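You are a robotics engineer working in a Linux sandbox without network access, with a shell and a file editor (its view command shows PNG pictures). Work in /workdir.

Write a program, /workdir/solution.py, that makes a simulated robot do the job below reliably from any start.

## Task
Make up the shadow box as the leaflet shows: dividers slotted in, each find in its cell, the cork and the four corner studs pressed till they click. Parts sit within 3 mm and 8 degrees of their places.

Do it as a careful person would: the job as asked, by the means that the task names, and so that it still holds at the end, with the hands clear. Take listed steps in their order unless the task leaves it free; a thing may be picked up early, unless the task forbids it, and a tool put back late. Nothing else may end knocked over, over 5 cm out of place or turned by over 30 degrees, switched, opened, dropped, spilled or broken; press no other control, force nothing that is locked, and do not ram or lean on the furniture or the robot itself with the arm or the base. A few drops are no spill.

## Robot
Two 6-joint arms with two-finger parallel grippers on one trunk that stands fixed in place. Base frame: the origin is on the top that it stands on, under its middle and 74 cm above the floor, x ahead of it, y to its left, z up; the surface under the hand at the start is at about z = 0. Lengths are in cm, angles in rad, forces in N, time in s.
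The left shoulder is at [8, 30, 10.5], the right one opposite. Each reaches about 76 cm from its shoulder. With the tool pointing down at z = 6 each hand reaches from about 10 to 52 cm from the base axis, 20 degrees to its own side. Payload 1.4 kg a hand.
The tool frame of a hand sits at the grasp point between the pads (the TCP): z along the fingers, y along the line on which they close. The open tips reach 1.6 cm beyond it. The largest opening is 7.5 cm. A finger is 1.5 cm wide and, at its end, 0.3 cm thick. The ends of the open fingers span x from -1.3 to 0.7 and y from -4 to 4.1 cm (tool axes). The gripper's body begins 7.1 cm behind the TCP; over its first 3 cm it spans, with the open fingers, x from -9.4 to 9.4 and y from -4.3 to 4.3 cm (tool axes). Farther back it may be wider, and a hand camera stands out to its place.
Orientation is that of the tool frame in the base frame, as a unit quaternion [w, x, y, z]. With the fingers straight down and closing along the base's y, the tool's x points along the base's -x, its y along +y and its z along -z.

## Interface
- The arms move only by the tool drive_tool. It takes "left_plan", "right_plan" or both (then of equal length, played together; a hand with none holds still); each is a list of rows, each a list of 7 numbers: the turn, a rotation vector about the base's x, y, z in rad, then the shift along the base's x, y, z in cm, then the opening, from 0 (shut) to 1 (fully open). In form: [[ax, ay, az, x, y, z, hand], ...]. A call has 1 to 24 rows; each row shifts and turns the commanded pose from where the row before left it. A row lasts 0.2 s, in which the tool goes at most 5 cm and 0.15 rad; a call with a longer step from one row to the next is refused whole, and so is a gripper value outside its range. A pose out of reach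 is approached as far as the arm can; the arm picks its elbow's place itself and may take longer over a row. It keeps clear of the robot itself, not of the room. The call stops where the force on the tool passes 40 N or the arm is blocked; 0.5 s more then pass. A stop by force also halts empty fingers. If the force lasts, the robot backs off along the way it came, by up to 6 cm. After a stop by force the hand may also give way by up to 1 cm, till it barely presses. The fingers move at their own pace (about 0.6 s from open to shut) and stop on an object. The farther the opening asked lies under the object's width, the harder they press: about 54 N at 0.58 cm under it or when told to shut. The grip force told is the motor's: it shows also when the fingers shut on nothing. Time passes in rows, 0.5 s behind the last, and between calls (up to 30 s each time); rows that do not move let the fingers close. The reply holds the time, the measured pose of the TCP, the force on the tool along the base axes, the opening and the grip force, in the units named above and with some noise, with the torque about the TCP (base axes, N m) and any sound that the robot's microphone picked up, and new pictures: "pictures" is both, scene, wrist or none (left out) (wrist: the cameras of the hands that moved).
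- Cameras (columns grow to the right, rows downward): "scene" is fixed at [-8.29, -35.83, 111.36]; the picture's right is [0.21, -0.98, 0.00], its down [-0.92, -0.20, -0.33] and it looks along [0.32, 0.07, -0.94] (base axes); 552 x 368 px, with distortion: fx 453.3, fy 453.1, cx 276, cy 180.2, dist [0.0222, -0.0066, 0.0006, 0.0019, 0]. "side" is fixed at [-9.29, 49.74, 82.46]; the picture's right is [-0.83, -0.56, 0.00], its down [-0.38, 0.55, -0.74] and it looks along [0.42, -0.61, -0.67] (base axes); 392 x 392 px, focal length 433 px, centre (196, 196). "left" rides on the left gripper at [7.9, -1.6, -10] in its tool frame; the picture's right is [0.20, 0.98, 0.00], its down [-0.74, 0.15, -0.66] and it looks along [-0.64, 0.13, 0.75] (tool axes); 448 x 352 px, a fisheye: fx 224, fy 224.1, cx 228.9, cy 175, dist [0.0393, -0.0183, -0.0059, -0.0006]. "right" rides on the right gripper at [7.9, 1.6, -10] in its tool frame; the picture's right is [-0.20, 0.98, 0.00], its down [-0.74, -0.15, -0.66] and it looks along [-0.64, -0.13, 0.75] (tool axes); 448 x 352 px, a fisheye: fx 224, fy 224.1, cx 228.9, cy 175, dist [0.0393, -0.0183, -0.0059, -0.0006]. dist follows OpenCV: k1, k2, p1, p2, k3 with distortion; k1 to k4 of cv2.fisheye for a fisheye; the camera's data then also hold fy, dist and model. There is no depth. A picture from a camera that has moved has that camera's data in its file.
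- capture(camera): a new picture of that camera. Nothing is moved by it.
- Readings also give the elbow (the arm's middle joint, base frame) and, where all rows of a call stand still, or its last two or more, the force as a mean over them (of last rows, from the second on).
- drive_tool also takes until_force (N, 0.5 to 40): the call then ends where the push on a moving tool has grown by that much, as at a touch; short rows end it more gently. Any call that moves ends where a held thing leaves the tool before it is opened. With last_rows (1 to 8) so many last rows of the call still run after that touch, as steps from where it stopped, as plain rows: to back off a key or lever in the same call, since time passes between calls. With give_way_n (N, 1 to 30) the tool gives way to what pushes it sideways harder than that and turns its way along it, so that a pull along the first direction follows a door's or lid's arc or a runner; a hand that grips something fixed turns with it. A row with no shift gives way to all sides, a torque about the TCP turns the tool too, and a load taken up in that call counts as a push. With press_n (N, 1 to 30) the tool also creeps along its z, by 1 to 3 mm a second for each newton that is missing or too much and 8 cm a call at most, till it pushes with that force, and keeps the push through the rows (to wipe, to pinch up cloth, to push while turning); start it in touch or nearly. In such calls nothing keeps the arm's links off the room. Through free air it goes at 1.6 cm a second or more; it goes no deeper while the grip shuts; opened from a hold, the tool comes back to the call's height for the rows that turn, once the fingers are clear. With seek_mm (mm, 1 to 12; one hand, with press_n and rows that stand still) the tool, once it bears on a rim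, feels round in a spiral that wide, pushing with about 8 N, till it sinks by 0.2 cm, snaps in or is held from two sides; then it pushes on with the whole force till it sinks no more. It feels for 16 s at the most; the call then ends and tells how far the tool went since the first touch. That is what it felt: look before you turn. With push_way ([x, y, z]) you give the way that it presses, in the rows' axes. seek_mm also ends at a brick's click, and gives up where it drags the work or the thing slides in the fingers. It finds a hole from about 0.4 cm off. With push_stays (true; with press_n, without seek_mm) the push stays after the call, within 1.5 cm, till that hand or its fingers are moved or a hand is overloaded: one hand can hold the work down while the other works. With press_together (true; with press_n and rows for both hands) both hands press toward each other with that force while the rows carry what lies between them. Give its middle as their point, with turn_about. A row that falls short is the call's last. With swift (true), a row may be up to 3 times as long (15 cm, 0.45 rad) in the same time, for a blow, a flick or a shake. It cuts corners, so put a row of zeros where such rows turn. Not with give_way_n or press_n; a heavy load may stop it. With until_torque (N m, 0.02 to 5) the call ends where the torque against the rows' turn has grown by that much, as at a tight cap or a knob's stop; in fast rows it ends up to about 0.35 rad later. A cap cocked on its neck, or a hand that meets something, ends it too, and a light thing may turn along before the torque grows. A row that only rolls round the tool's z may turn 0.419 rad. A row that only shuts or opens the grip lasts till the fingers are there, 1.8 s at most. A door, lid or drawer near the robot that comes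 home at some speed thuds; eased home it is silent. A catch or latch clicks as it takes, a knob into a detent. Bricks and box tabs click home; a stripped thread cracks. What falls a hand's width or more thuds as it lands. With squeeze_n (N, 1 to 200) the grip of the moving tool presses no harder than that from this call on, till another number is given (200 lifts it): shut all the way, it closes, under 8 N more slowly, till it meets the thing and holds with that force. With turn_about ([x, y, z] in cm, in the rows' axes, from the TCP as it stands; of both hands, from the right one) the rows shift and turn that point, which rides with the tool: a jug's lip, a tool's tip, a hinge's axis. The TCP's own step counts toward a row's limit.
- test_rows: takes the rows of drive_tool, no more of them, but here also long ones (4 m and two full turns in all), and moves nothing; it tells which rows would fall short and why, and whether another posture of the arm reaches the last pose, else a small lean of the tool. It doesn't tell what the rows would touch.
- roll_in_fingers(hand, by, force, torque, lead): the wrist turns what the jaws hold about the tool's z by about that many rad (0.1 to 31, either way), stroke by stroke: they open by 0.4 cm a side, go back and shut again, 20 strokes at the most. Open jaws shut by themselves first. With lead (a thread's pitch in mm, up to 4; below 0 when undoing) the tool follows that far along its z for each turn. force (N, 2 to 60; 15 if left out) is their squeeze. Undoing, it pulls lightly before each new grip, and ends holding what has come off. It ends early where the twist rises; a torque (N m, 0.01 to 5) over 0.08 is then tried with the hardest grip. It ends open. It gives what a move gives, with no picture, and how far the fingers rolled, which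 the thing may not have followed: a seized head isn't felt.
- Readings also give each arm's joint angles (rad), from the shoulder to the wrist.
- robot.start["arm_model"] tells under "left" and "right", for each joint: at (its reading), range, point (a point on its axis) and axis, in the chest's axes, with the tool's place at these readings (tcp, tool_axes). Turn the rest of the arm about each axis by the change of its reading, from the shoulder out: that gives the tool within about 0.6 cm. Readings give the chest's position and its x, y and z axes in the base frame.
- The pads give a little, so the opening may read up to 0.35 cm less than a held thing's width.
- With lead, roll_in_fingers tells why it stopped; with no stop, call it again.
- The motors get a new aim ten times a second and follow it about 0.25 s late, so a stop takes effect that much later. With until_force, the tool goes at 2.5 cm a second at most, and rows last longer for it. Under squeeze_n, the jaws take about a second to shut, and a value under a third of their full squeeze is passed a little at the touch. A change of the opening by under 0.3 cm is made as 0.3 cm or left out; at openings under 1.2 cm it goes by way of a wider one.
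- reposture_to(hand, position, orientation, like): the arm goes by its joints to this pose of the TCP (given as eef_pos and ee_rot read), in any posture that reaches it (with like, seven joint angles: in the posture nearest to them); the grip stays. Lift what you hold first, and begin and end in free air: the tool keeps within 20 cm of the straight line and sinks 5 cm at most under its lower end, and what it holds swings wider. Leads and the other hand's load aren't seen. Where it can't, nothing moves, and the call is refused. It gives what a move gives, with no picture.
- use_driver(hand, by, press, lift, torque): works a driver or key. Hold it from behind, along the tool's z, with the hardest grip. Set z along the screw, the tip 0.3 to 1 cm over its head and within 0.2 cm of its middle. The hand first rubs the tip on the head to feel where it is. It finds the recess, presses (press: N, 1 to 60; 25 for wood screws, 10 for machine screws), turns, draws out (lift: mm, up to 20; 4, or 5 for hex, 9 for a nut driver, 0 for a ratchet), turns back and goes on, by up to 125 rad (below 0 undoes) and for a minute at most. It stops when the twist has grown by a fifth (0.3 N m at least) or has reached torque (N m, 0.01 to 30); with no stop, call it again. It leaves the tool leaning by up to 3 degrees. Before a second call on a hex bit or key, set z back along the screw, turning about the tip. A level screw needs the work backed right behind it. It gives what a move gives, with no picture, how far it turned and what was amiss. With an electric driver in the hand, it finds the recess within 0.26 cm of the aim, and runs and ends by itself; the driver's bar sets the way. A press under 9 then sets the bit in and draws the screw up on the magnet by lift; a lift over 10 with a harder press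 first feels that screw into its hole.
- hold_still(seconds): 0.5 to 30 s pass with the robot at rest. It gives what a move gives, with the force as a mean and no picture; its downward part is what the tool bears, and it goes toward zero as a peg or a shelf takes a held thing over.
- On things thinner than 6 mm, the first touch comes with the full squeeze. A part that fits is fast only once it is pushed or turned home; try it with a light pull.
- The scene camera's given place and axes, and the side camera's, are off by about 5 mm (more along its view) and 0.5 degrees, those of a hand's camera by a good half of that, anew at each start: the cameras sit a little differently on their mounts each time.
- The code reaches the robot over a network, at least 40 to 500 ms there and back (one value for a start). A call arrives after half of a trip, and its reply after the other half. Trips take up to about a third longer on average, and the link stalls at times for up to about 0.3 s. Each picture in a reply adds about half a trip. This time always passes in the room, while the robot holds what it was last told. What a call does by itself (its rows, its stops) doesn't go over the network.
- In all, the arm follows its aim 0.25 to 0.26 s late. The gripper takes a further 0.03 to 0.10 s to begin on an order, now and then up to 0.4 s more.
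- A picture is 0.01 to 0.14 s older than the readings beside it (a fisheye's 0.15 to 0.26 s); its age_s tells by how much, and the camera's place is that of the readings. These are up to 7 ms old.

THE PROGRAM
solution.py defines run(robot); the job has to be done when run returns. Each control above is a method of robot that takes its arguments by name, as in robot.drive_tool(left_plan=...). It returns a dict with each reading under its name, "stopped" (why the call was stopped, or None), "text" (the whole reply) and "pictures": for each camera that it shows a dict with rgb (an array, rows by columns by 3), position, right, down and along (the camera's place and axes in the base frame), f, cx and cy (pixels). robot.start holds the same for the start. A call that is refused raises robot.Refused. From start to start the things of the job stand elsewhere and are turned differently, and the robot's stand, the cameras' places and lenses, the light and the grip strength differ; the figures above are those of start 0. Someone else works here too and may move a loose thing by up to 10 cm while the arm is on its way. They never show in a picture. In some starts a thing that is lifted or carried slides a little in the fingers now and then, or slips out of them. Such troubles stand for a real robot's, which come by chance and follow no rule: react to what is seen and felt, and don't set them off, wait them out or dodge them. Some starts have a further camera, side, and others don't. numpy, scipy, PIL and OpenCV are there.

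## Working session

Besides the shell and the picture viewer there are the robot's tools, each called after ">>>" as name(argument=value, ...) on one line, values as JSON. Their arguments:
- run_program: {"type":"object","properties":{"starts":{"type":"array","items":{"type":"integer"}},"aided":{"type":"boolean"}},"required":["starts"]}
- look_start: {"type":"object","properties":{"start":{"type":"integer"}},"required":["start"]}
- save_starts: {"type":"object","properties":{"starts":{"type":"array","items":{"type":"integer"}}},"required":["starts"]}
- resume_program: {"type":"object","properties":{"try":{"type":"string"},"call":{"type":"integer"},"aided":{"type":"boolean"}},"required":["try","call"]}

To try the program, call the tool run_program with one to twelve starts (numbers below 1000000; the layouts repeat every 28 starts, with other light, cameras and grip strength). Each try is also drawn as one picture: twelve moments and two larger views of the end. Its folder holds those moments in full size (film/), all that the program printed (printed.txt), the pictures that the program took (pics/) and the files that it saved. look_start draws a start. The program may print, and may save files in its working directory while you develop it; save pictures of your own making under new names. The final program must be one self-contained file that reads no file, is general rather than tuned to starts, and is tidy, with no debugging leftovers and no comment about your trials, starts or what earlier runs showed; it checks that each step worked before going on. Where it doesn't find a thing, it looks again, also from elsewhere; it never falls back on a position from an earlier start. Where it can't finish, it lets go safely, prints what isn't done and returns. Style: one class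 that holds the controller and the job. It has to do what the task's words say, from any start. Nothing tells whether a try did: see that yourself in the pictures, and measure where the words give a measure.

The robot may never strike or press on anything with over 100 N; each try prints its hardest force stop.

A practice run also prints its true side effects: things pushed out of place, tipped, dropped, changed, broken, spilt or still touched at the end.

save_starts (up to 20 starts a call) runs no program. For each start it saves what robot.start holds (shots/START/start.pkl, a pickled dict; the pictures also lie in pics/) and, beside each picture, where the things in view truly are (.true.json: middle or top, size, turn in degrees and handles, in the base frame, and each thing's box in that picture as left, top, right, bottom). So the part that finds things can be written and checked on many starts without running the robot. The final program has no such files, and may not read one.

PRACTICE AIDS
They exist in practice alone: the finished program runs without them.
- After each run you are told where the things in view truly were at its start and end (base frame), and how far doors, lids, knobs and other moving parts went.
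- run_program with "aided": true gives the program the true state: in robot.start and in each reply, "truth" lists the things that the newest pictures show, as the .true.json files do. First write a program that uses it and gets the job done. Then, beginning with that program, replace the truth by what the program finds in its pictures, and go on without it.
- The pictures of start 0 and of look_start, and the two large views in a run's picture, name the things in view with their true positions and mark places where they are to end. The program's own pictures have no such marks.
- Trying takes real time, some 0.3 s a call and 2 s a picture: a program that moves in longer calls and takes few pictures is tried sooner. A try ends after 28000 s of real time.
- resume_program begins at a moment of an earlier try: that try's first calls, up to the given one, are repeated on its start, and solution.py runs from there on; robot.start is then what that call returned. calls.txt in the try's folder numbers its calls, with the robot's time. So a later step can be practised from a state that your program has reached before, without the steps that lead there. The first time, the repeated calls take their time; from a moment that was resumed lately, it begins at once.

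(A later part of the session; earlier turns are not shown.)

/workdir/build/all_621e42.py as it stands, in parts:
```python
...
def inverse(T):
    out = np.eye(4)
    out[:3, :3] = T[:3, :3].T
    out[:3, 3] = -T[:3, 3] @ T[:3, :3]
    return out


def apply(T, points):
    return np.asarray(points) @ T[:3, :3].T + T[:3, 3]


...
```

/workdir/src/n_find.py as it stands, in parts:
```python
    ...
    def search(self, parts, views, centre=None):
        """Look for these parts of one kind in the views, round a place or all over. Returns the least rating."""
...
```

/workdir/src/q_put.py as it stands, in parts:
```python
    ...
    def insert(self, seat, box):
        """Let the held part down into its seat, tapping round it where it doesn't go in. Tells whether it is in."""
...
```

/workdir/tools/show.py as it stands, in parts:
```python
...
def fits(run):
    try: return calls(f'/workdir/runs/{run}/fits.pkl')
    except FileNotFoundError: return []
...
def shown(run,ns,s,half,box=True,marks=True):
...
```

```bash
cd /workdir/tools; awk -F'[# ]' '$2>215 && $2<=300' ../runs/019_start14/log.txt | grep -v "settle\|box share" | cut -c1-120 | head -60; python show.py 019_start14 2 0 1 181; python -c "
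import cv2;print(cv2.imread('/workdir/v/a.png').shape)"
```

```text
#218 t402  glide insert  err [0.02 -0.01 0.60] F [-1 -1 1] miss [-0.17 0.03 2.34] -0
#218 t402  BLOCKED excess -0.14 miss [-0.17 0.03 2.34] -0
#219 t402  held merit 0.77 n 36 [-0.19 -0.00 0.06] [1 2 -0]  miss [-0.41 0.04 2.35] 0
#222 t408  glide insert  err [0.01 -0.13 0.91] F [1 -4 5] miss [0.05 0.26 2.65] -3
#222 t408  BLOCKED excess 0.16 miss [0.05 0.26 2.65] -3
#223 t408  held merit 0.82 n 42 [0.17 0.00 -0.06] [-0 0 -2]  miss [0.22 0.24 2.64] -8
#229 t419  glide insert  err [0.07 -0.11 0.62] F [1 -2 2] miss [-0.20 0.05 2.37] -1
#229 t419  BLOCKED excess -0.11 miss [-0.20 0.05 2.37] -1
#230 t419  held merit 0.73 n 36 [-0.01 -0.00 0.00] [-0 1 1]  miss [-0.17 0.09 2.35] 1
#235 t429  glide insert  err [-0.05 -0.02 0.51] F [0 -2 2] miss [0.12 -0.05 2.25] -3
#236 t430  glide <genexpr>  err [-0.25 -0.01 1.56] F [-0 -2 7] miss [0.32 0.01 1.13] -5
#237 t433  glide <genexpr> 7 err [-0.30 0.04 1.30] F [-3 3 9] miss [0.37 -0.04 0.87] -4
#238 t433  held merit 0.54 n 27 [-0.01 0.00 -0.00] [-1 4 9]  miss [0.29 0.03 1.13] 6
#244 t444  glide insert  err [0.11 -0.01 0.16] F [0 -2 1] miss [-0.19 0.08 1.88] 0
#245 t446  glide <genexpr>  err [0.07 -0.01 1.54] F [0 -4 6] miss [-0.16 0.12 1.09] 1
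#246 t448  glide <genexpr> 7 err [-0.02 0.04 1.31] F [-0 0 13] miss [-0.09 0.11 0.89] -4
#247 t448  held merit 0.49 n 24 [-0.29 0.01 0.11] [-2 -2 4]  miss [-0.43 0.08 0.88] 5
#247 t448 insert False miss [-0.43 0.08 0.88] 5
#248 t450  glide ease  err [0.04 0.01 0.25] F [-2 4 -2] 
#249 t451  glide rise  err [-0.05 -0.02 0.34] F [-2 4 -1] 
#249 t451   deliver -> False
#249 t451 SET_DOWN
#251 t455  held merit 0.50 n 30 [0.19 0.01 -0.07] [-1 -0 2]  
#254 t461  glide feel_table  err [0.15 -0.03 1.03] F [-1 -0 7] 
#254 t461  table 0.48
#255 t462  glide ease  err [0.01 -0.01 0.05] F [-1 1 1] 
#257 t465  glide rise  err [-0.06 0.03 -0.49] F [-2 -0 -2] 
#257 t465   set_down -> True
#257 t465 PLAN short divider left lean 20 cost 1.9 from [41 28] to [28 -14] 
#259 t466  measure short divider 0.84 [-0.43 -0.05 -0.15 -0.01]
#261 t469  measure short divider 0.96 [-0.10 -0.04 -0.07 0.00]
#263 t472  close True 0.3 52.2 [0.01 -0.00 0.04]
#264 t474  glide rise  err [-0.13 0.04 -0.54] F [-0 0 -2] 
#264 t474  held merit 0.86 n 46 [0.00 0.01 -0.02] [-0 9 -8]  
#264 t474 pick True
#266 t478  held merit 0.85 n 42 [0.02 -0.00 -0.01] [2 0 -2]  
#269 t482  held merit 0.94 n 46 [-0.03 -0.01 0.00] [0 3 -2]  miss [0.18 0.12 2.76] -5
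#275 t494  glide insert  err [0.02 -0.05 0.46] F [1 -3 2] miss [-0.03 0.07 2.19] 0
#275 t494  BLOCKED excess -0.29 miss [-0.03 0.07 2.19] 0
#276 t494  held merit 0.90 n 44 [-0.02 -0.01 0.00] [-0 2 -2]  miss [-0.09 0.03 2.23] 1
#280 t501  glide insert  err [0.01 0.01 0.57] F [2 -4 3] miss [-0.00 0.02 2.29] -7
#280 t501  BLOCKED excess -0.19 miss [-0.00 0.02 2.29] -7
#281 t501  held merit 0.89 n 42 [-0.01 -0.00 0.00] [1 2 0]  miss [0.01 0.02 2.30] -7
#287 t512  glide insert  err [0.04 0.01 0.55] F [2 -3 4] miss [0.03 0.02 2.28] -4
#287 t512  BLOCKED excess -0.20 miss [0.03 0.02 2.28] -4
#288 t512  held merit 0.93 n 43 [-0.01 0.00 0.00] [-0 1 -0]  miss [-0.02 0.04 2.30] -6
#291 t518  glide insert  err [0.03 -0.01 0.52] F [2 -3 3] miss [-0.11 0.03 2.26] -2
#291 t518  BLOCKED excess -0.22 miss [-0.11 0.03 2.26] -2
#292 t518  held merit 0.85 n 41 [0.02 -0.00 -0.00] [-0 -3 -0]  miss [-0.09 0.03 2.22] 0
#298 t529  glide insert  err [0.07 0.02 0.51] F [1 -2 2] miss [-0.09 0.06 2.25] -4
#298 t529  BLOCKED excess -0.23 miss [-0.09 0.06 2.25] -4
#299 t529  held merit 0.81 n 38 [-0.01 -0.00 0.00] [-0 -0 -1]  miss [-0.08 0.08 2.29] -6
(704, 896, 3)
```

View /workdir/v/a.png

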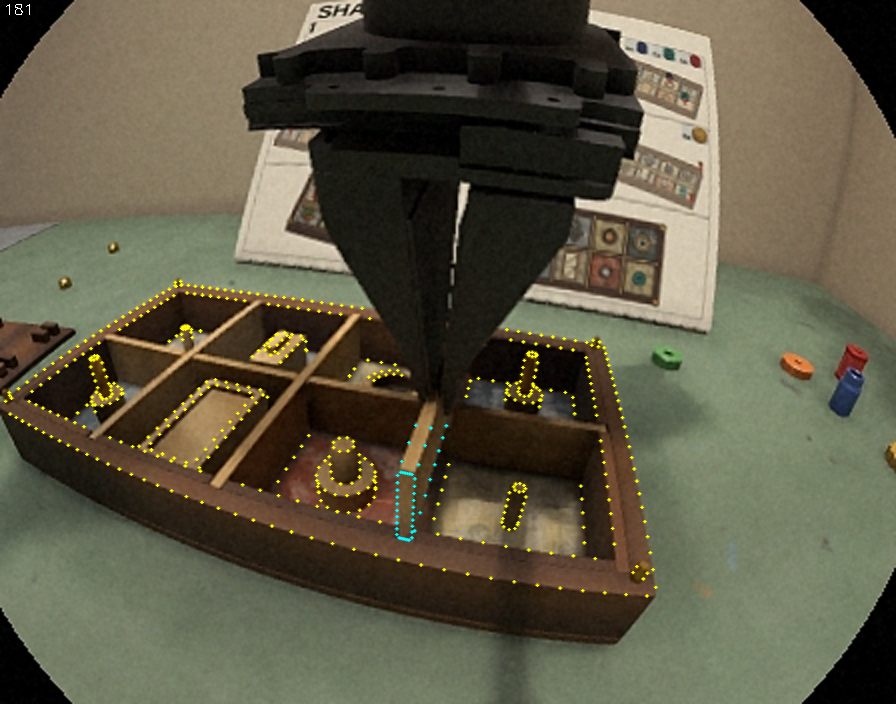

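```bash
cd /workdir; p(){ echo "== $1"; awk -F'[# ]' -v a=$2 -v b=$3 '$2>=a && $2<=b' runs/019_start$1/log.txt | grep "PLAN\|held merit\|BLOCKED\|insert [TF]\|SEATED\|genexpr\|press" | awk '/BLOCKED/{b=1;next} {if(b||/PLAN|insert|SEATED|genexpr|press/) print; b=0}' | cut -c1-115 | sed 's/ t[0-9]* / /; s/held merit//' | head -$4; }; p 16 360 420 10; p 15 443 490 7; p 19 431 490 8;  p 22 632 730 15; p 16 50 110 11; p 22 94 170 10
```

```text
== 16
#360 PLAN domino left lean 0 cost 1.3 from [14 -7] to [23 -1] 
#376   0.85 n 73 [-0.00 0.00 -0.00] [-4 -0 -0]  miss [0.03 0.02 0.21] -2
#381   0.90 n 78 [-0.00 0.00 -0.00] [-3 -0 1]  miss [-0.00 0.03 0.20] 1
#385   0.92 n 79 [-0.00 -0.00 -0.00] [-1 -0 -1]  miss [0.09 0.03 0.22] -5
#389   0.85 n 72 [-0.01 0.00 -0.00] [2 0 0]  miss [-0.08 -0.06 0.21] -2
#395   0.80 n 70 [0.01 -0.00 -0.00] [-1 -0 -1]  miss [-0.01 0.01 0.22] 1
#402   0.87 n 76 [-0.00 -0.00 -0.00] [-2 -0 -0]  miss [0.04 -0.01 0.21] -1
#408  glide <genexpr>  err [0.00 -0.05 0.63] F [1 -2 7] miss [0.15 0.05 0.18] 1
#408 insert True miss [0.15 0.05 0.18] 1
#411 SEATED domino rating 0.94 share 0.94 n 92 [0.01 -0.10 0.02] [-25 7 12]
== 15
#443 SEATED thimble rating 0.49 share 0.58 n 24 [0.04 0.05 0.00] [-1 -7 0]
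#443 PLAN domino left lean 20 cost 2.0 from [22 -19] to [27 24] 
#462   0.20 n 70 [0.00 0.00 0.00] [0 0 0]  miss [-0.07 -0.08 0.17] -2
#469   0.18 n 67 [0.00 0.00 0.00] [0 0 0]  miss [-0.21 -0.00 0.18] 2
#476   0.22 n 75 [0.00 0.00 0.00] [0 0 0]  miss [-0.08 0.14 0.18] -5
#483   0.19 n 65 [0.00 0.00 0.00] [0 0 0]  miss [-0.16 0.02 0.18] -3
#490  glide <genexpr>  err [0.23 -0.01 0.63] F [-1 -0 9] miss [-0.23 0.14 0.18] -3
== 19
#431 SEATED domino rating 0.97 share 0.97 n 95 [0.00 -0.00 0.01] [13 6 3]
#431 PLAN mask right lean 10 cost 2.6 from [31 -18] to [30 13] 
#450   0.92 n 120 [-0.01 0.00 0.00] [-4 -0 0]  miss [0.10 0.01 0.33] -2
#454   0.93 n 120 [-0.01 -0.00 -0.00] [0 -0 1]  miss [0.13 0.01 0.27] -0
#460   0.94 n 122 [-0.01 -0.00 -0.00] [3 -0 2]  miss [0.05 0.01 0.26] -1
#463   0.93 n 121 [-0.00 -0.00 0.00] [3 -0 1]  miss [0.03 0.01 0.64] -3
#469   0.93 n 121 [-0.00 -0.00 0.00] [2 -0 -0]  miss [0.06 0.18 0.76] 4
#473  glide <genexpr>  err [0.07 0.06 0.71] F [-1 1 2] miss [0.07 0.01 0.26] 2
== 22
#632 SEATED domino rating 0.96 share 0.96 n 95 [-0.00 0.01 0.00] [9 2 -5]
#632 PLAN mask right lean 20 cost 2.7 from [51 -18] to [30 14] 
#653   0.29 n 55 [0.00 0.00 0.00] [0 0 0]  miss [-0.15 -0.09 0.97] 1
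#660   0.22 n 51 [0.00 0.00 0.00] [0 0 0]  miss [-0.16 -0.13 0.96] -0
#667   0.23 n 48 [0.00 0.00 0.00] [0 0 0]  miss [-0.15 -0.11 0.95] 1
#674   0.20 n 48 [0.00 0.00 0.00] [0 0 0]  miss [-0.14 -0.07 0.92] 3
#681   0.20 n 43 [0.00 0.00 0.00] [0 0 0]  miss [-0.09 -0.03 0.78] -2
#686   0.21 n 44 [0.00 0.00 0.00] [0 0 0]  miss [-0.08 -0.03 0.79] 2
#691   0.17 n 42 [0.00 0.00 0.00] [0 0 0]  miss [0.08 0.02 0.80] 3
#698   0.17 n 40 [0.00 0.00 0.00] [0 0 0]  miss [0.07 -0.04 0.79] 10
#705   0.18 n 37 [0.00 0.00 0.00] [0 0 0]  miss [0.08 -0.03 0.79] 2
#712   0.20 n 43 [0.00 0.00 0.00] [0 0 0]  miss [0.02 -0.04 0.78] 1
#717   0.16 n 37 [0.00 0.00 0.00] [0 0 0]  miss [0.01 -0.04 0.78] 2
#724   0.19 n 34 [0.00 0.00 0.00] [0 0 0]  miss [-0.05 -0.04 0.78] 2
#724 insert False miss [-0.05 -0.04 0.78] 2
== 16
#50 PLAN long divider left lean 0 cost 1.5 from [20 28] to [27 -4] 
#71   0.77 n 69 [-0.00 -0.01 0.01] [2 6 1]  miss [0.08 0.04 2.26] -0
#78   0.73 n 64 [0.01 -0.01 0.01] [2 6 2]  miss [-0.09 0.00 2.30] 1
#83   0.72 n 65 [-0.03 -0.00 0.02] [1 9 -0]  miss [-0.03 -0.04 2.24] -1
#88   0.65 n 58 [-0.00 -0.00 0.01] [-0 6 1]  miss [-0.05 -0.03 2.29] -0
#94   0.64 n 57 [0.01 0.00 0.00] [-0 2 1]  miss [-0.12 0.03 2.19] 0
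#100   0.68 n 59 [-0.20 -0.00 -0.01] [-0 -4 1]  miss [-0.07 -0.04 2.22] 1
#106   0.75 n 69 [0.18 0.01 -0.01] [2 -8 -4]  miss [0.15 -0.04 2.35] -7
== 22
#94 SEATED short divider rating 0.80 share 0.80 n 32 [-0.02 0.02 0.00] [6 -1 -3]
#94 PLAN short divider left lean 0 cost 1.6 from [31 38] to [27 10] 
#110   0.66 n 32 [0.07 -0.00 0.03] [0 13 -1]  miss [0.10 -0.01 2.49] -1
#116   0.73 n 35 [0.07 -0.00 0.02] [-1 8 4]  miss [0.05 0.02 2.27] 5
#123   0.72 n 34 [-0.04 -0.00 -0.02] [1 -8 -2]  miss [0.04 0.02 2.27] -2
#130   0.74 n 35 [0.00 0.01 -0.00] [-2 -2 5]  miss [-0.12 0.00 2.29] 7
#135   0.71 n 33 [-0.02 0.01 -0.01] [-1 -5 1]  miss [-0.06 0.04 2.31] -1
#138   0.75 n 35 [-0.01 -0.00 -0.01] [2 -5 -3]  miss [0.06 0.05 2.30] -5
#141   0.64 n 31 [-0.07 -0.01 -0.00] [-2 1 1]  miss [0.03 0.04 2.24] -1
#147  glide <genexpr>  err [-0.21 -0.02 1.38] F [-2 1 10] miss [0.06 0.02 0.94] -1
```

```bash
cd /workdir/tools; python - <<'E'
from show import *
ims=shown('019_start22',[653,724],4,160,box=False)+shown('019_start15',[462],4,160,box=False)+shown('019_start16',[381,408],4,160,box=False)+shown('019_start19',[463],4,160,box=False)
cv2.imwrite('/workdir/v/a.png',np.vstack([np.hstack(ims[:3]),np.hstack(ims[3:])]))
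E
cd ..; for k in domino mask; do echo $k; for d in runs/01[789]_*; do awk -v k=$k '/PLAN/{on=($4==k)} on&&/BLOCKED/{printf "b%s ",$9+0==$9?$9:$(NF-1)} on&&/insert [TF]/{printf "%s %s | ", $4,$(NF-1)}' $d/log.txt 2>/dev/null; done | tr -d ']'; echo; done
```

```text
domino
b0.30 True 0.10 | b0.30 b0.30 True 0.12 | True -0.05 | True 0.05 | True 0.02 | b0.12 b0.17 b0.18 b0.19 True 0.18 | b0.16 b0.21 b0.21 b0.18 b0.26 b0.21 True 0.18 | b0.19 b0.25 b0.17 True 0.13 | True -0.03 | True 0.08 | 
mask
True 0.05 | True 0.01 | True -0.01 | True 0.18 | True 0.05 | True 0.00 | True 0.01 | b0.30 b0.30 b0.28 b0.60 b0.74 True 0.06 | True -0.01 | b0.90 b0.92 b0.89 b0.90 b0.82 b0.80 b0.78 b0.81 b0.79 b0.76 b0.78 b0.80 False 0.78 | True 0.03 | 
```

View /workdir/v/a.png

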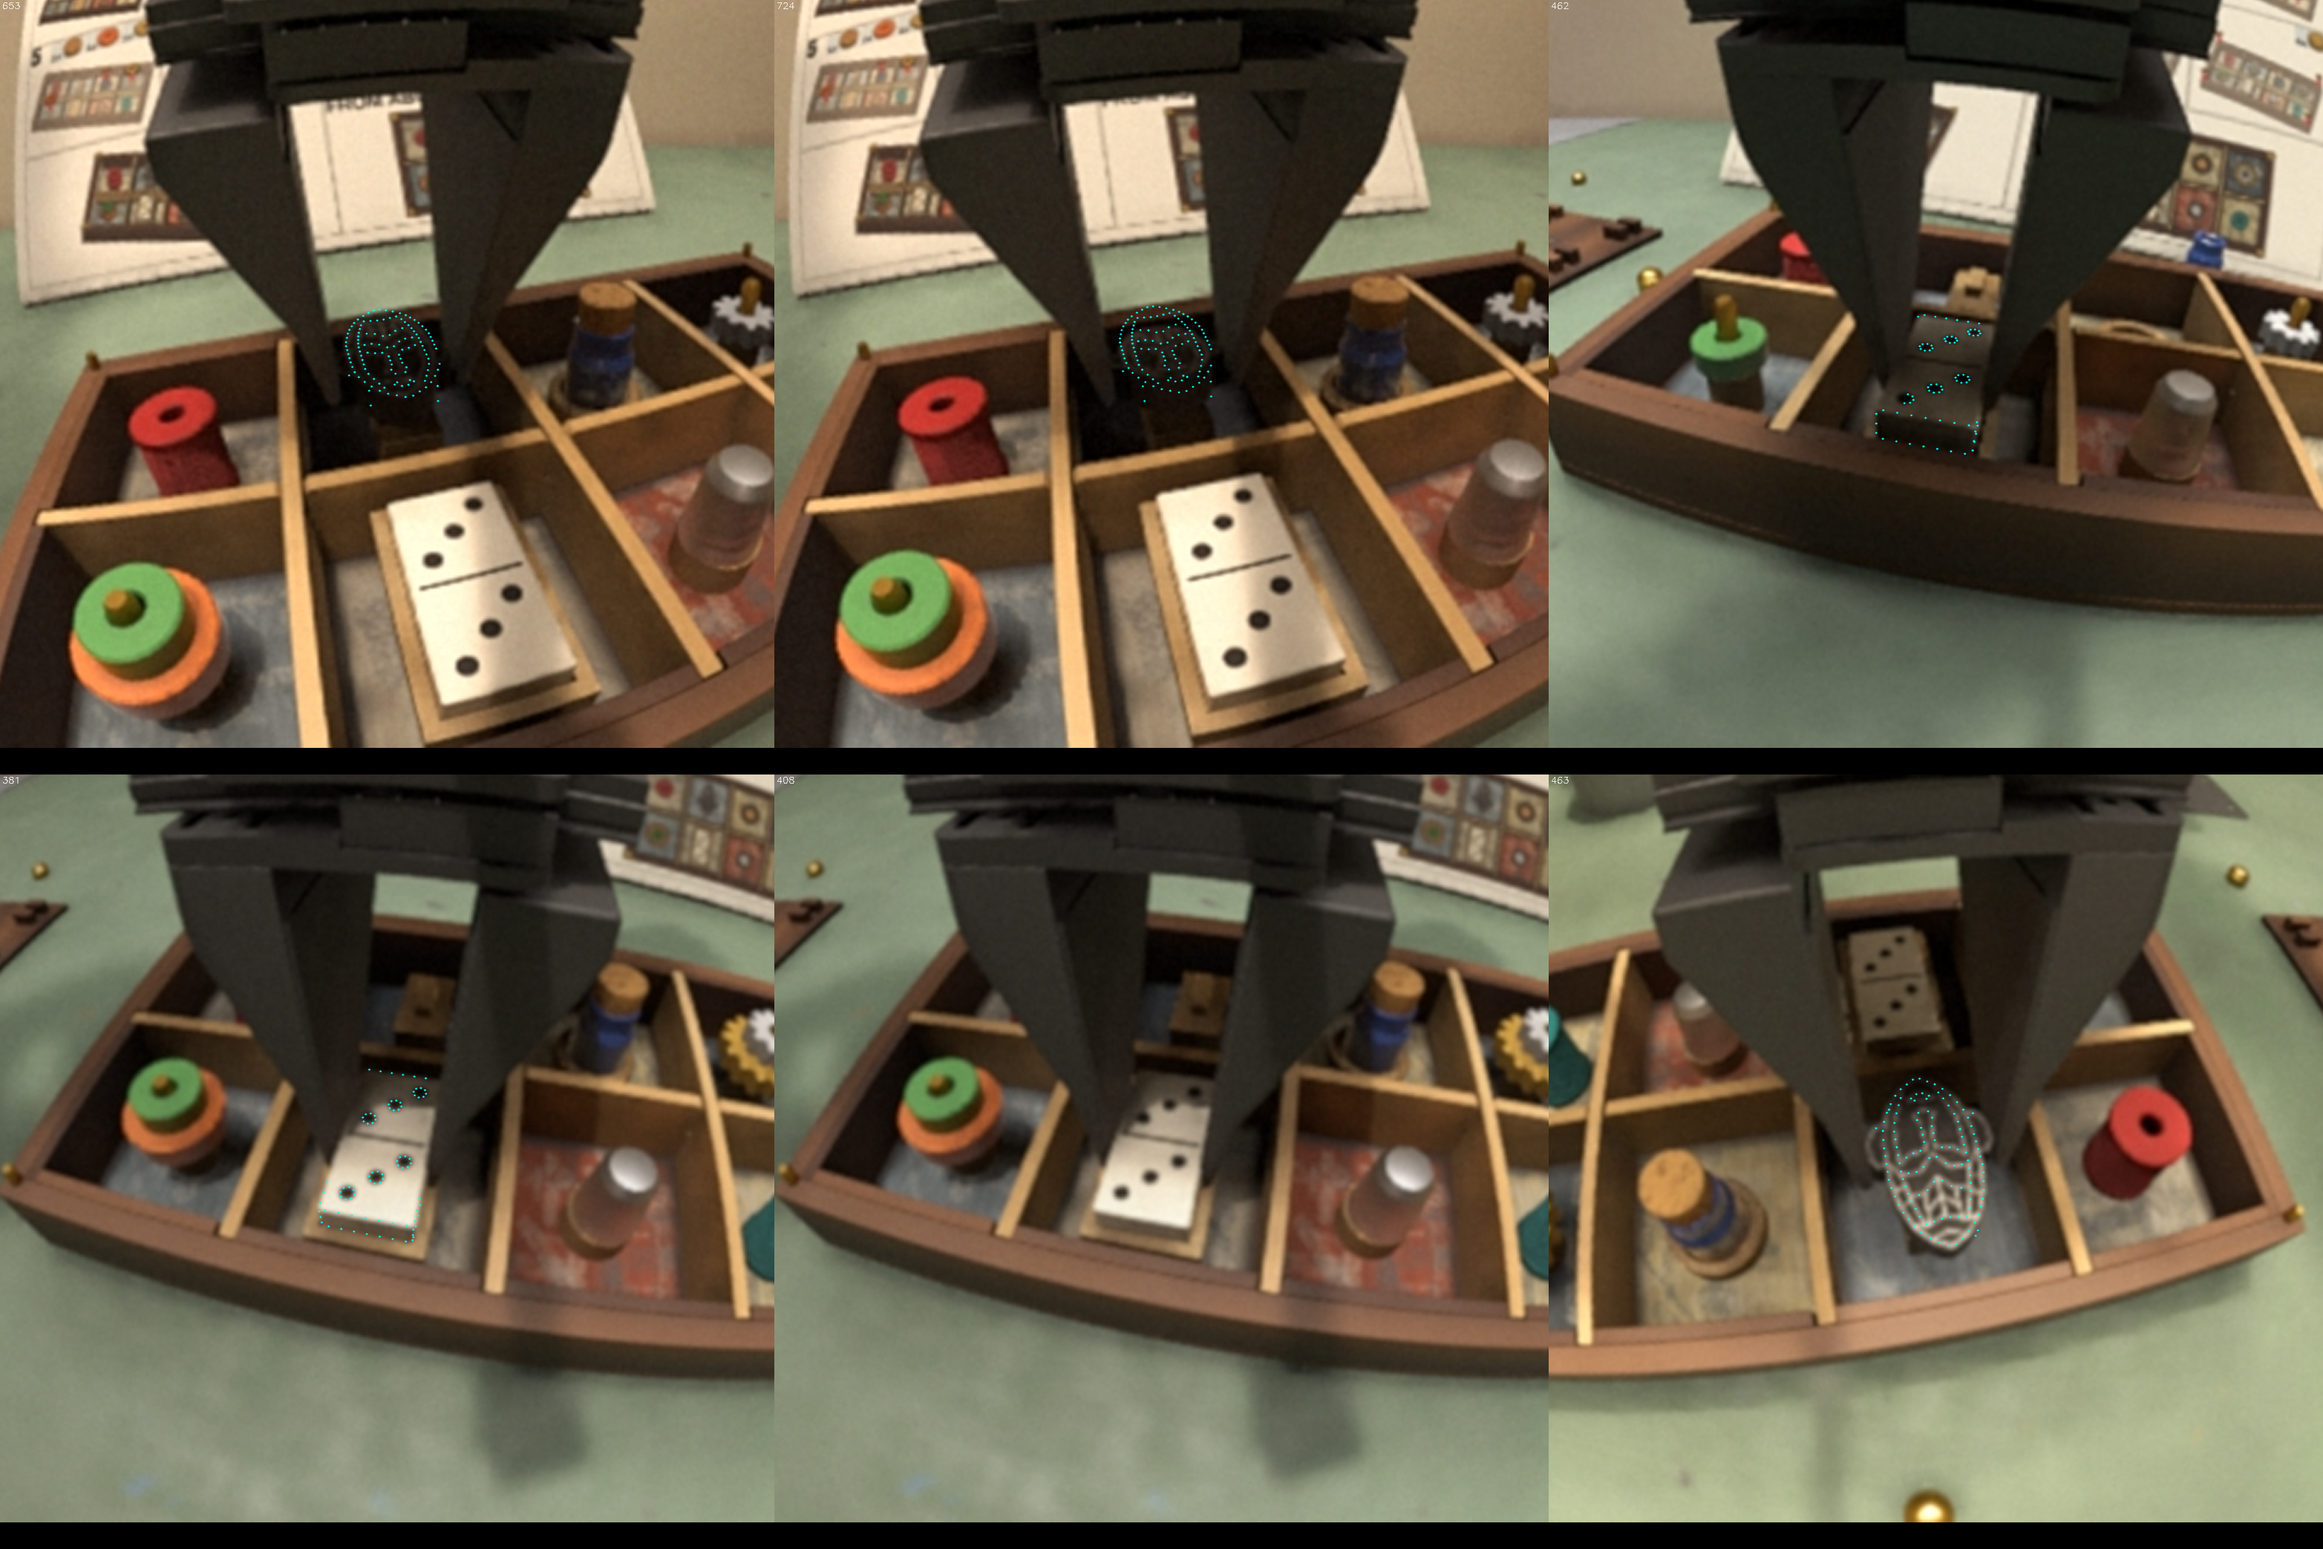

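```bash
cd /workdir; cat src/d_vision.py; grep -n "def looks_like" -A28 src/f_search.py;  awk -F'[# ]' '$2>=632 && $2<=653' runs/019_start22/log.txt | grep -v "settle\|glide" | cut -c1-110
```

```text
# --------------------------------------------------------------------------------------------- vision

def lens_of(picture):
    return (picture["f"], picture.get("fy", picture["f"]), picture["cx"], picture["cy"],
            tuple(picture.get("dist", [0] * 5)), picture.get("model") == "fisheye", picture["rgb"].shape[:2])


def project(lens, points):
    """The pixels of points given in the camera's axes."""
    fx, fy, cx, cy, k, fisheye, _ = lens
    x, y, z = np.moveaxis(points, -1, 0)
    if fisheye:
        radius = np.hypot(x, y) + 1e-12
        angle = np.arctan2(radius, z)
        scale = angle * np.polyval([*k[::-1], 1], np.minimum(angle, 1.2) ** 2) / radius
        return np.stack([x * scale * fx + cx, y * scale * fy + cy], -1)
    x, y = x / np.maximum(z, 1e-3), y / np.maximum(z, 1e-3)
    square = np.minimum(x * x + y * y, 1)
    scale = np.polyval([k[4], k[1], k[0], 1], square) + 2 * k[2] * np.clip(y, -1, 1) + 2 * k[3] * np.clip(x, -1, 1)
    return np.stack([(x * scale + k[3] * square) * fx + cx, (y * scale + k[2] * square) * fy + cy], -1)


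@lru_cache(maxsize=8)
def pixel_rays(lens):
    """The unit ray of every pixel, in the camera's axes."""
    fx, fy, cx, cy, _, fisheye, shape = lens
    pixels = np.indices(shape)[::-1].transpose(1, 2, 0)
    plane = (pixels - (cx, cy)) / (fx, fy)
    for _ in range(8):
        radius = norm(plane, axis=2, keepdims=True)
        rays = np.dstack([plane * np.sinc(radius / np.pi), np.cos(radius)] if fisheye else [plane, np.ones(shape)])
        plane = plane + (pixels - project(lens, rays)) / (fx, fy)
    return (rays / norm(rays, axis=2, keepdims=True)).astype(np.float32)


def sample(image, pixels, outside=0.0):
    """The image's values at pixels of shape (rows, columns, 2)."""
    return cv2.remap(image, pixels.astype(np.float32), None, cv2.INTER_LINEAR, borderValue=(outside,) * 3)


def edge_strength(image, pixels, normals, reach, drawn):
    """Steps along the normals, and how strong an edge, or a light stroke, lies at each of them."""
    steps = np.arange(-reach - 2, reach + 2.01, 0.5)
    across = pixels[:, None] + normals[:, None] * steps[:, None]
    along = (normals[:, ::-1] * (-1, 1))[:, None] * 0.8
    colour = sum(cv2.remap(image, (across + side * along).astype(np.float32), None, cv2.INTER_CUBIC,
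                           borderMode=cv2.BORDER_REPLICATE) for side in (-1, 0, 1)) / 3
    if drawn:
        change = np.maximum(gaussian_filter1d(colour, 1.5, axis=1) - gaussian_filter1d(colour, 3.0, axis=1), 0) * 2
    else:
        change = gaussian_filter1d(colour, 1.0 if reach < 4 else 2.0, axis=1, order=1) * 2
    return steps, norm(change, axis=2) / (colour.mean((1, 2))[:, None] + 40)


def seen_edges(view, solid, T, others=()):
    """The edge points of the model at pose T in the camera's axes that show, their pixels and their normals."""
    eye = inverse(T)[:3, 3]
    edges = edges_of(solid, eye)
    edges = edges[~hides(solid, eye, edges[:, :3])]
    points = apply(T, edges[:, :3])
    pixels = project(view.lens, points)
    tangents = (project(view.lens, points + 0.01 * edges[:, 3:] @ T[:3, :3].T) - pixels) * 100
    length = norm(tangents, axis=1)
    keep = (length * norm(points, axis=1) > 0.25 * view.lens[0]) & (sample(view.clear, pixels[None])[0] > 200)
    for other, where in others:
        back = inverse(where)
        keep &= ~hides(other, back[:3, 3], apply(back, points), 0.12)
    return edges[keep, :3], pixels[keep], (tangents[:, ::-1] * (1, -1) / (length[:, None] + 1e-9))[keep]


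def match_edges(view, pixels, normals, reach, drawn=False):
    """For each edge point: how far along its normal the picture's edge lies, and how much that counts."""
    steps, strength = edge_strength(view.image, pixels, normals, reach, drawn)
    before, here, after = strength[:, :-2], strength[:, 1:-1], strength[:, 2:]
    steps = steps[1:-1]
    merit = ((here >= before) & (here > after) & (abs(steps) <= reach)) * here ** 0.7 * np.exp(-0.5 * (steps / reach) ** 2)
    best = np.arange(len(pixels)), merit.argmax(1)
    fraction = 0.25 * (before[best] - after[best]) / np.minimum(before[best] - 2 * here[best] + after[best], -1e-9)
    weight = np.minimum(1, here[best] / 0.15) * (merit[best] > 0) * (here[best] > 0.035)
    return steps[best[1]] + np.clip(fraction, -0.25, 0.25), weight


def edge_jacobian(lens, T, points, normals):
    """How the points move along their normals with a [shift, turn] of the model."""
    moved = project(lens, apply(T, points[None] + np.r_[np.zeros((1, 3)), np.eye(3) * 1e-3][:, None]))
    slope = ((moved[1:] - moved[0]) * normals).sum(2).T * 1e3
    return np.c_[slope, np.cross(points, slope)]


def fit(view, solid, expected, spread, reaches, start=None, others=()):
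    """Fit the model's pose in the camera's axes to the picture's edges.

    It is expected with the given spread (standard deviations or a covariance of [shift, turn]). Returns the
    pose, the information that the picture holds on it, and the share of its edge points that were found.
    """
    T = expected if start is None else start
    prior = np.diag(np.array(spread, float) ** -2) if np.ndim(spread) == 1 else np.linalg.inv(spread)
    result = Record(pose=T, information=np.zeros((6, 6)), share=0.0, count=0)
    for reach in reaches:
        points, pixels, normals = seen_edges(view, solid, T, others)
        if len(points) < 8:
            break
        misses, weight = match_edges(view, pixels, normals, reach, solid.drawn)
        J = edge_jacobian(view.lens, T, points, normals)
        scale, step = max(0.35, reach / 4), np.zeros(6)
        for turn in range(5):
            robust = weight ** 2 / (1 + ((misses - J @ step) / (scale if turn else 3 * scale)) ** 2) / (2 * scale) ** 2
            information = J.T @ (J * robust[:, None])
            step = np.linalg.solve(information + prior, J.T @ (robust * misses) - prior @ offset(expected, T))
        T = nudged(T, step)
        found = (abs(misses - J @ step) < 0.7) * np.minimum(1, 2 * weight)
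        result = Record(pose=T, information=information, share=found.mean(), count=found.sum())
    return result


def edge_field(view, drawn):
    """The direction of edges, or of light strokes, as (cos, sin) of twice its angle; it fades where they are weak."""
    smooth = np.log(cv2.GaussianBlur(view.image, (0, 0), 0.8) + 20)
    if drawn:
        xx, xy, yy = (cv2.Sobel(smooth.mean(2), -1, *order) / -4 for order in ((2, 0), (1, 1), (0, 2)))
        scale = (xx + yy > 0) / (np.hypot(xx - yy, 2 * xy) + 0.08)
    else:
        dx, dy = cv2.Sobel(smooth, -1, 1, 0) / 8, cv2.Sobel(smooth, -1, 0, 1) / 8
        xx, xy, yy = (dx * dx).sum(2), (dx * dy).sum(2), (dy * dy).sum(2)
        scale = 1 / (xx + yy + 0.006)
    return (np.dstack([xx - yy, 2 * xy]) * (scale * (view.clear > 200))[..., None]).astype(np.float32)


def scan(view, solid, T, reach, turns=(0,), spacing=0.3, others=()):
    """Poses of the model, shifted in its plane by up to reach and turned, that suit the edges; the best first."""
    field = cv2.GaussianBlur(edge_field(view, solid.drawn), (0, 0), 0.25 * spacing * view.lens[0] / norm(T[:3, 3]))
    steps = np.arange(-round(reach / spacing), round(reach / spacing) + 1) * spacing
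    shifts = np.stack(np.meshgrid(steps, steps, [0]), -1).reshape(-1, 3)
    found = []
    for turn in turns:
        points, _, normals = seen_edges(view, solid, T @ flat_pose(0, 0, turn), others)
        if len(points) >= 8:
            some = np.linspace(0, len(points) - 1, min(250, len(points))).astype(int)
            pixels = project(view.lens, apply(T, apply(flat_pose(0, 0, turn), points[some]) + shifts[:, None]))
            x, y = normals[some].T
            score = (sample(field, pixels) * np.c_[x * x - y * y, 2 * x * y]).sum(2).mean(1).reshape(len(steps), -1)
            peaks = np.flatnonzero(score >= cv2.dilate(score, np.ones((3, 3), np.uint8)))
            found += [(score.flat[peak], T @ flat_pose(*shifts[peak, :2], turn)) for peak in peaks]
    return [where for _, where in sorted(found, key=lambda pair: -pair[0])]


108:def looks_like(kind, view, T):
109-    """From 0 to 1: whether the top of a part at pose T in the camera's axes shows, and in the kind's colour."""
110-    tones = tones_at(view, apply(T, kind.face))
111-    if not len(tones):
112-        return 0.0
113-    return min(1.0, 1.6 * colour_likeness(kind, np.median(tones, 0)) ** 0.5) * min(1.0, 2.5 * len(tones) / len(kind.face))
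114-
115-
116-def stands_on_table(kind, view, T, others):
117-    """From 0 to 1: whether the table shows round a part at pose T in the camera's axes."""
118-    points = apply(T, np.c_[kind.around, np.zeros(len(kind.around))])
119-    for solid, where in [(kind.solid, T), *others]:
120-        back = inverse(where)
121-        points = points[~hides(solid, back[:3, 3], apply(back, points), 0.2)]
122-    tones, top = (tones_at(view, some) if len(some) else some for some in (points, apply(T, kind.face)))
123-    if not (len(tones) and len(top)):
124-        return 0.8
125-    lighter = np.clip((np.median(top[:, LIGHT]) - np.median(tones[:, LIGHT]) + 0.3) / 0.4, 0.3, 1) if kind.bright else 1
126-    return lighter * min(1.0, 0.3 + 1.2 * np.mean(tones[:, GREEN] > 0.085) * np.mean(abs(tones[:, WARMTH]) < 0.35))
127-
128-
129-def find_candidates(kind, views, grid, allowed, count):
130-    """Poses on the table or the rack where something of the kind's colour and outline seems to stand."""
131-    z = PLATE * kind.racked
132-    picture = top_view(views, lambda tones: colour_likeness(kind, tones), z + kind.height * 0.7, grid, 0.45)
133-    layers = [(picture, kind.face[:, :2], 1.0), (picture, kind.around, -0.8)]
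134-    if not kind.racked:
135-        layers.append((top_view(views, table_likeness, 0, grid, 0.45), kind.around * (1 + 0.6 / kind.radius), 0.2))
136-    found = best_matches(layers, np.arange(0, np.pi, 0.45 / kind.radius if kind.radius > 2 else np.pi), allowed, grid, count)
#632 t973  box share 0.86 n 316 [0.06 0.00 0.06] [-3 3 -1]
#632 t973 SEATED domino rating 0.96 share 0.96 n 95 [-0.00 0.01 0.00] [9 2 -5]
#632 t973 PLAN mask right lean 20 cost 2.7 from [51 -18] to [30 14] 
#634 t977  measure mask 0.83 [0.36 -0.16 -0.26 -0.01]
#636 t981  table -0.16
#636 t981  measure mask 0.42 [-0.09 -0.30 -0.01 0.03]
#641 t991  close True 2.97 26.5 [0.00 0.02 0.30]
#642 t992  held merit 0.38 n 58 [0.00 0.00 0.00] [0 0 0]  
#642 t992 pick True
#644 t996  box share 0.81 n 270 [0.06 -0.06 -0.04] [-3 -1 -0]
#644 t996  held merit 0.24 n 55 [0.00 0.00 0.00] [0 0 0]  
#646 t999  box share 0.86 n 223 [0.02 0.04 -0.01] [-2 2 0]
#646 t999  held merit 0.28 n 59 [0.00 0.00 0.00] [0 0 0]  miss [0.02 -0.03 0.97] -2
#652 t1010  BLOCKED excess 0.43 miss [-0.09 -0.14 0.90] -0
#653 t1010  box share 0.81 n 222 [-0.05 -0.06 -0.08] [-3 2 -1]
#653 t1010  held merit 0.29 n 55 [0.00 0.00 0.00] [0 0 0]  miss [-0.15 -0.09 0.97] 1
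```

```bash
cd /workdir/tools; python - <<'E'
from show import *
ims=shown('019_start22',[643,646,653],4,70,box=False,marks=False)
ims2=shown('019_start22',[643,646,653],4,70,box=False,marks=True)
g=lambda im:(255*(im/255.)**0.45).astype(np.uint8)
im=np.vstack([np.hstack([g(i) for i in ims]),np.hstack([g(i) for i in ims2])])
cv2.imwrite('/workdir/v/a.png',cv2.resize(im,None,fx=.6,fy=.6,interpolation=cv2.INTER_AREA))
E
```

```text
(no output)
```

View /workdir/v/a.png

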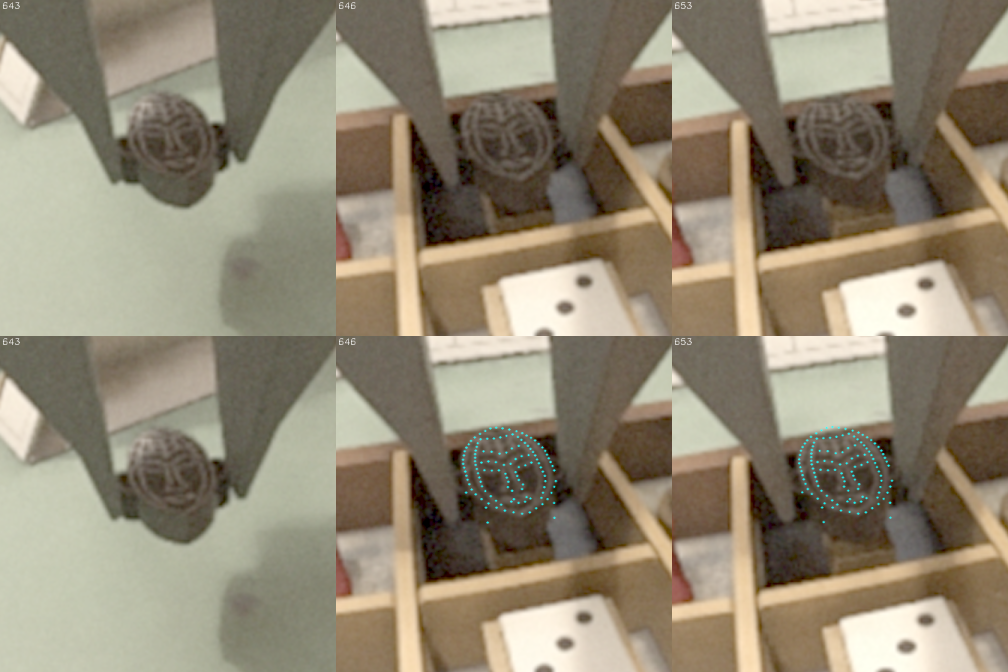

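```bash
cd /workdir/tools; cat replay.py | head -40; awk -F'[# ]' '$2>=636 && $2<=642' ../runs/019_start22/log.txt | cut -c1-110; cat > /tmp/ends.py <<'E'
import sys; sys.path.insert(0,'/workdir/tools')
from show import *
for run,ns,L in (('019_start14',[174,181,185,192,197,201,206,213,219,230,238,269,276,281,288,292,299],6.41),('019_start22',[110,116,123,130,135,138,141],6.41),('019_start16',[71,78,83,88,94,100,106],12.13)):
    print(run)
    for m,nm,hand,gr,items in fits(run):
        if m in ns and nm=='held':
            P=inverse(items[1][1])@items[0][1]
            e=apply(P,np.array([(-L,0,0),(L,0,0)]))
            ax=1 if L<7 else 0
            lat=e[:,1-ax]-np.round(e[:,1-ax]/6)*6
            print(m,'near/far height %.2f %.2f'%tuple(e[:,2]-RIM),' lateral %.2f %.2f'%tuple(lat),' outward(near) %.2f'%(abs(e[0,ax])-L))
E
python /tmp/ends.py
```

```text
# helpers to look at recorded runs with the job's state from the snapshots
from dev import *
import glob,re
def snaps(run): return sorted((int(re.search(r'snap_(\d+)',f).group(1)),f) for f in glob.glob(f'/workdir/runs/{run}/snap_*'))
_C={}
def calls_of(run):
    if run not in _C: _C.clear(); _C[run]=calls(f'/workdir/runs/{run}/calls.pkl')
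    return _C[run]
def job_at(run,n,after=False):
    C=calls_of(run); S=snaps(run); f=([f for m,f in S if m>=n] or [S[-1][1]])[0] if after else [f for m,f in S if m<n][-1]
    job=ShadowBoxJob(Record(start=C[0][2])); d=pickle.load(open(f,'rb')); job.__dict__.update(d)
    for p in job.parts:
        k=[k for k in KINDS if k.name==p.kind.name][0]
        if p.seat is not None: p.seat=min(k.goals,key=lambda g:norm(g[:2,3]-p.seat[:2,3]))
        p.kind=k
    if job.held and isinstance(job.held.part,int): job.held.part=job.parts[job.held.part]
    return job
def view_at(job,run,n):
    C=calls_of(run); m=n
    while 'time' not in C[m][2]: m-=1
    job.reply=C[m][2]
    while not C[n][2].get('pictures'): n-=1
    name,p=list(C[n][2]['pictures'].items())[0]; return job.view_of(name,p)
def log_of(run):
    out=[]; kind=hand=None
    for l in open(f'/workdir/runs/{run}/log.txt'):
        m=re.match(r'#(\d+) t\d+ +(.*)',l)
        if not m: continue
        p=re.match(r'PLAN (.*) (left|right) lean',m.group(2))
        if p: kind=[k for k in KINDS if k.name==p.group(1)][0]; hand=p.group(2)
        out.append((int(m.group(1)),m.group(2),kind,hand))
    return out
def fits_of(run): return calls(f'/workdir/runs/{run}/fits.pkl')
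#636 t981  glide feel_table  err [0.13 0.07 0.39] F [-1 0 0] 
#636 t981  table -0.16
#636 t981  measure mask 0.42 [-0.09 -0.30 -0.01 0.03]
#640 t988  settle True n 4 err [0.06 0.02 -0.03] 
#641 t991  close True 2.97 26.5 [0.00 0.02 0.30]
#642 t992  glide rise  err [-0.20 -0.05 -0.96] F [0 0 -1] 
#642 t992  held merit 0.38 n 58 [0.00 0.00 0.00] [0 0 0]  
#642 t992 pick True
019_start14
174 near/far height -0.01 0.03  lateral 0.09 0.00  outward(near) -0.28
181 near/far height 0.00 -0.01  lateral -0.03 -0.02  outward(near) -0.10
185 near/far height -0.00 -0.18  lateral 0.19 0.18  outward(near) 0.20
192 near/far height -0.06 -0.18  lateral 0.05 0.01  outward(near) -0.06
197 near/far height -0.10 -0.01  lateral -0.05 -0.05  outward(near) -0.09
201 near/far height -0.06 -0.10  lateral 0.11 0.05  outward(near) -0.05
206 near/far height -0.10 -0.14  lateral 0.05 0.02  outward(near) 0.10
213 near/far height -0.15 -0.17  lateral -0.00 0.02  outward(near) -0.12
219 near/far height -0.10 -0.16  lateral 0.04 0.04  outward(near) 0.41
230 near/far height -0.08 -0.19  lateral 0.09 0.10  outward(near) 0.17
238 near/far height -1.25 -1.45  lateral -0.02 0.07  outward(near) -0.30
269 near/far height 0.30 0.27  lateral 0.16 0.10  outward(near) -0.18
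276 near/far height -0.24 -0.26  lateral 0.02 0.03  outward(near) 0.09
281 near/far height -0.17 -0.19  lateral 0.07 -0.02  outward(near) -0.00
288 near/far height -0.17 -0.20  lateral 0.08 0.00  outward(near) 0.02
292 near/far height -0.25 -0.26  lateral 0.04 0.04  outward(near) 0.09
299 near/far height -0.14 -0.24  lateral 0.13 0.05  outward(near) 0.08
019_start22
110 near/far height 0.10 -0.07  lateral -0.01 -0.00  outward(near) 0.10
116 near/far height -0.18 -0.24  lateral 0.06 -0.01  outward(near) 0.06
123 near/far height -0.24 -0.17  lateral 0.01 0.04  outward(near) 0.05
130 near/far height -0.21 -0.18  lateral 0.05 -0.03  outward(near) -0.12
135 near/far height -0.20 -0.14  lateral 0.04 0.05  outward(near) -0.06
138 near/far height -0.21 -0.16  lateral 0.02 0.08  outward(near) 0.06
141 near/far height -0.24 -0.25  lateral 0.03 0.05  outward(near) 0.03
019_start16
71 near/far height -0.08 -0.37  lateral -0.06 -0.05  outward(near) -0.07
78 near/far height -0.01 -0.36  lateral -0.01 -0.03  outward(near) 0.10
83 near/far height -0.05 -0.42  lateral 0.01 0.03  outward(near) 0.04
88 near/far height -0.14 -0.24  lateral 0.01 0.01  outward(near) 0.06
94 near/far height -0.12 -0.46  lateral -0.05 -0.05  outward(near) 0.13
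100 near/far height -0.28 -0.23  lateral 0.04 0.01  outward(near) 0.08
106 near/far height -0.01 -0.26  lateral -0.05 0.11  outward(near) -0.14
```

```bash
cd /workdir/tools; cat > /tmp/taps.py <<'E'
import sys,glob,re,collections
import numpy as np
D={'long':2.48,'short':2.48,'bottle':.63,'teal':1.86,'red':1.86,'cork':.5,'large':1.97,'small':1.17,'thimble':1.4,'domino':.22,'mask':.47,'corner':.56}
res=collections.defaultdict(list)
for f in sorted(glob.glob(f'/workdir/runs/{sys.argv[1]}*/log.txt')):
    first=False
    for l in open(f):
        m=re.search(r'PLAN (\w+)',l)
        if m: k=m[1]; first=True
        m=re.search(r'glide insert .*miss \[(\S+) (\S+) (\S+)\]',l)
        if m and first: res[{'long':'div','short':'div','teal':'spool','red':'spool'}.get(k,k)].append(float(m[3])-D[k]); first=False
for k,v in res.items(): print(k,' '.join('%d'%round(-100*x) for x in sorted(v)))
E
python /tmp/taps.py 01[89]
```

```text
bottle 78 77 77 75 74 71 71 70 68 66 52 8
cork 60 55 55 55 54 54 52 50 46 36 15
thimble 122 92 91 86 85 82 82 79 72 67 63
domino 27 25 20 17 14 10 6 3 -1 -3
mask 45 45 45 44 44 43 41 40 28 17 -43
corner 54 52 51 51 51 50 50 49 48 47 46 46 45 44 44 44 43 43 43 42 42 42 41 40 40 40 39 38 38 38 38 38 38 35 35 34 33 30 19 -2 -5
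div 91 88 85 84 79 78 77 77 75 74 74 73 73 72 70 70 70 68 67 65 62 62 54 54 52 52 50 50 49 47 46 45 41 39 36 31 29 29 21 2 0 -9
spool 98 85 81 80 80 79 78 76 75 71 70 68 66 66 64 61 42
large 87 83 77 77 76 67 67 65 63 62 62 58
small 101 81 80 80 79 77 75 74 74 74 72 71 64 62 59 58 58 56
```

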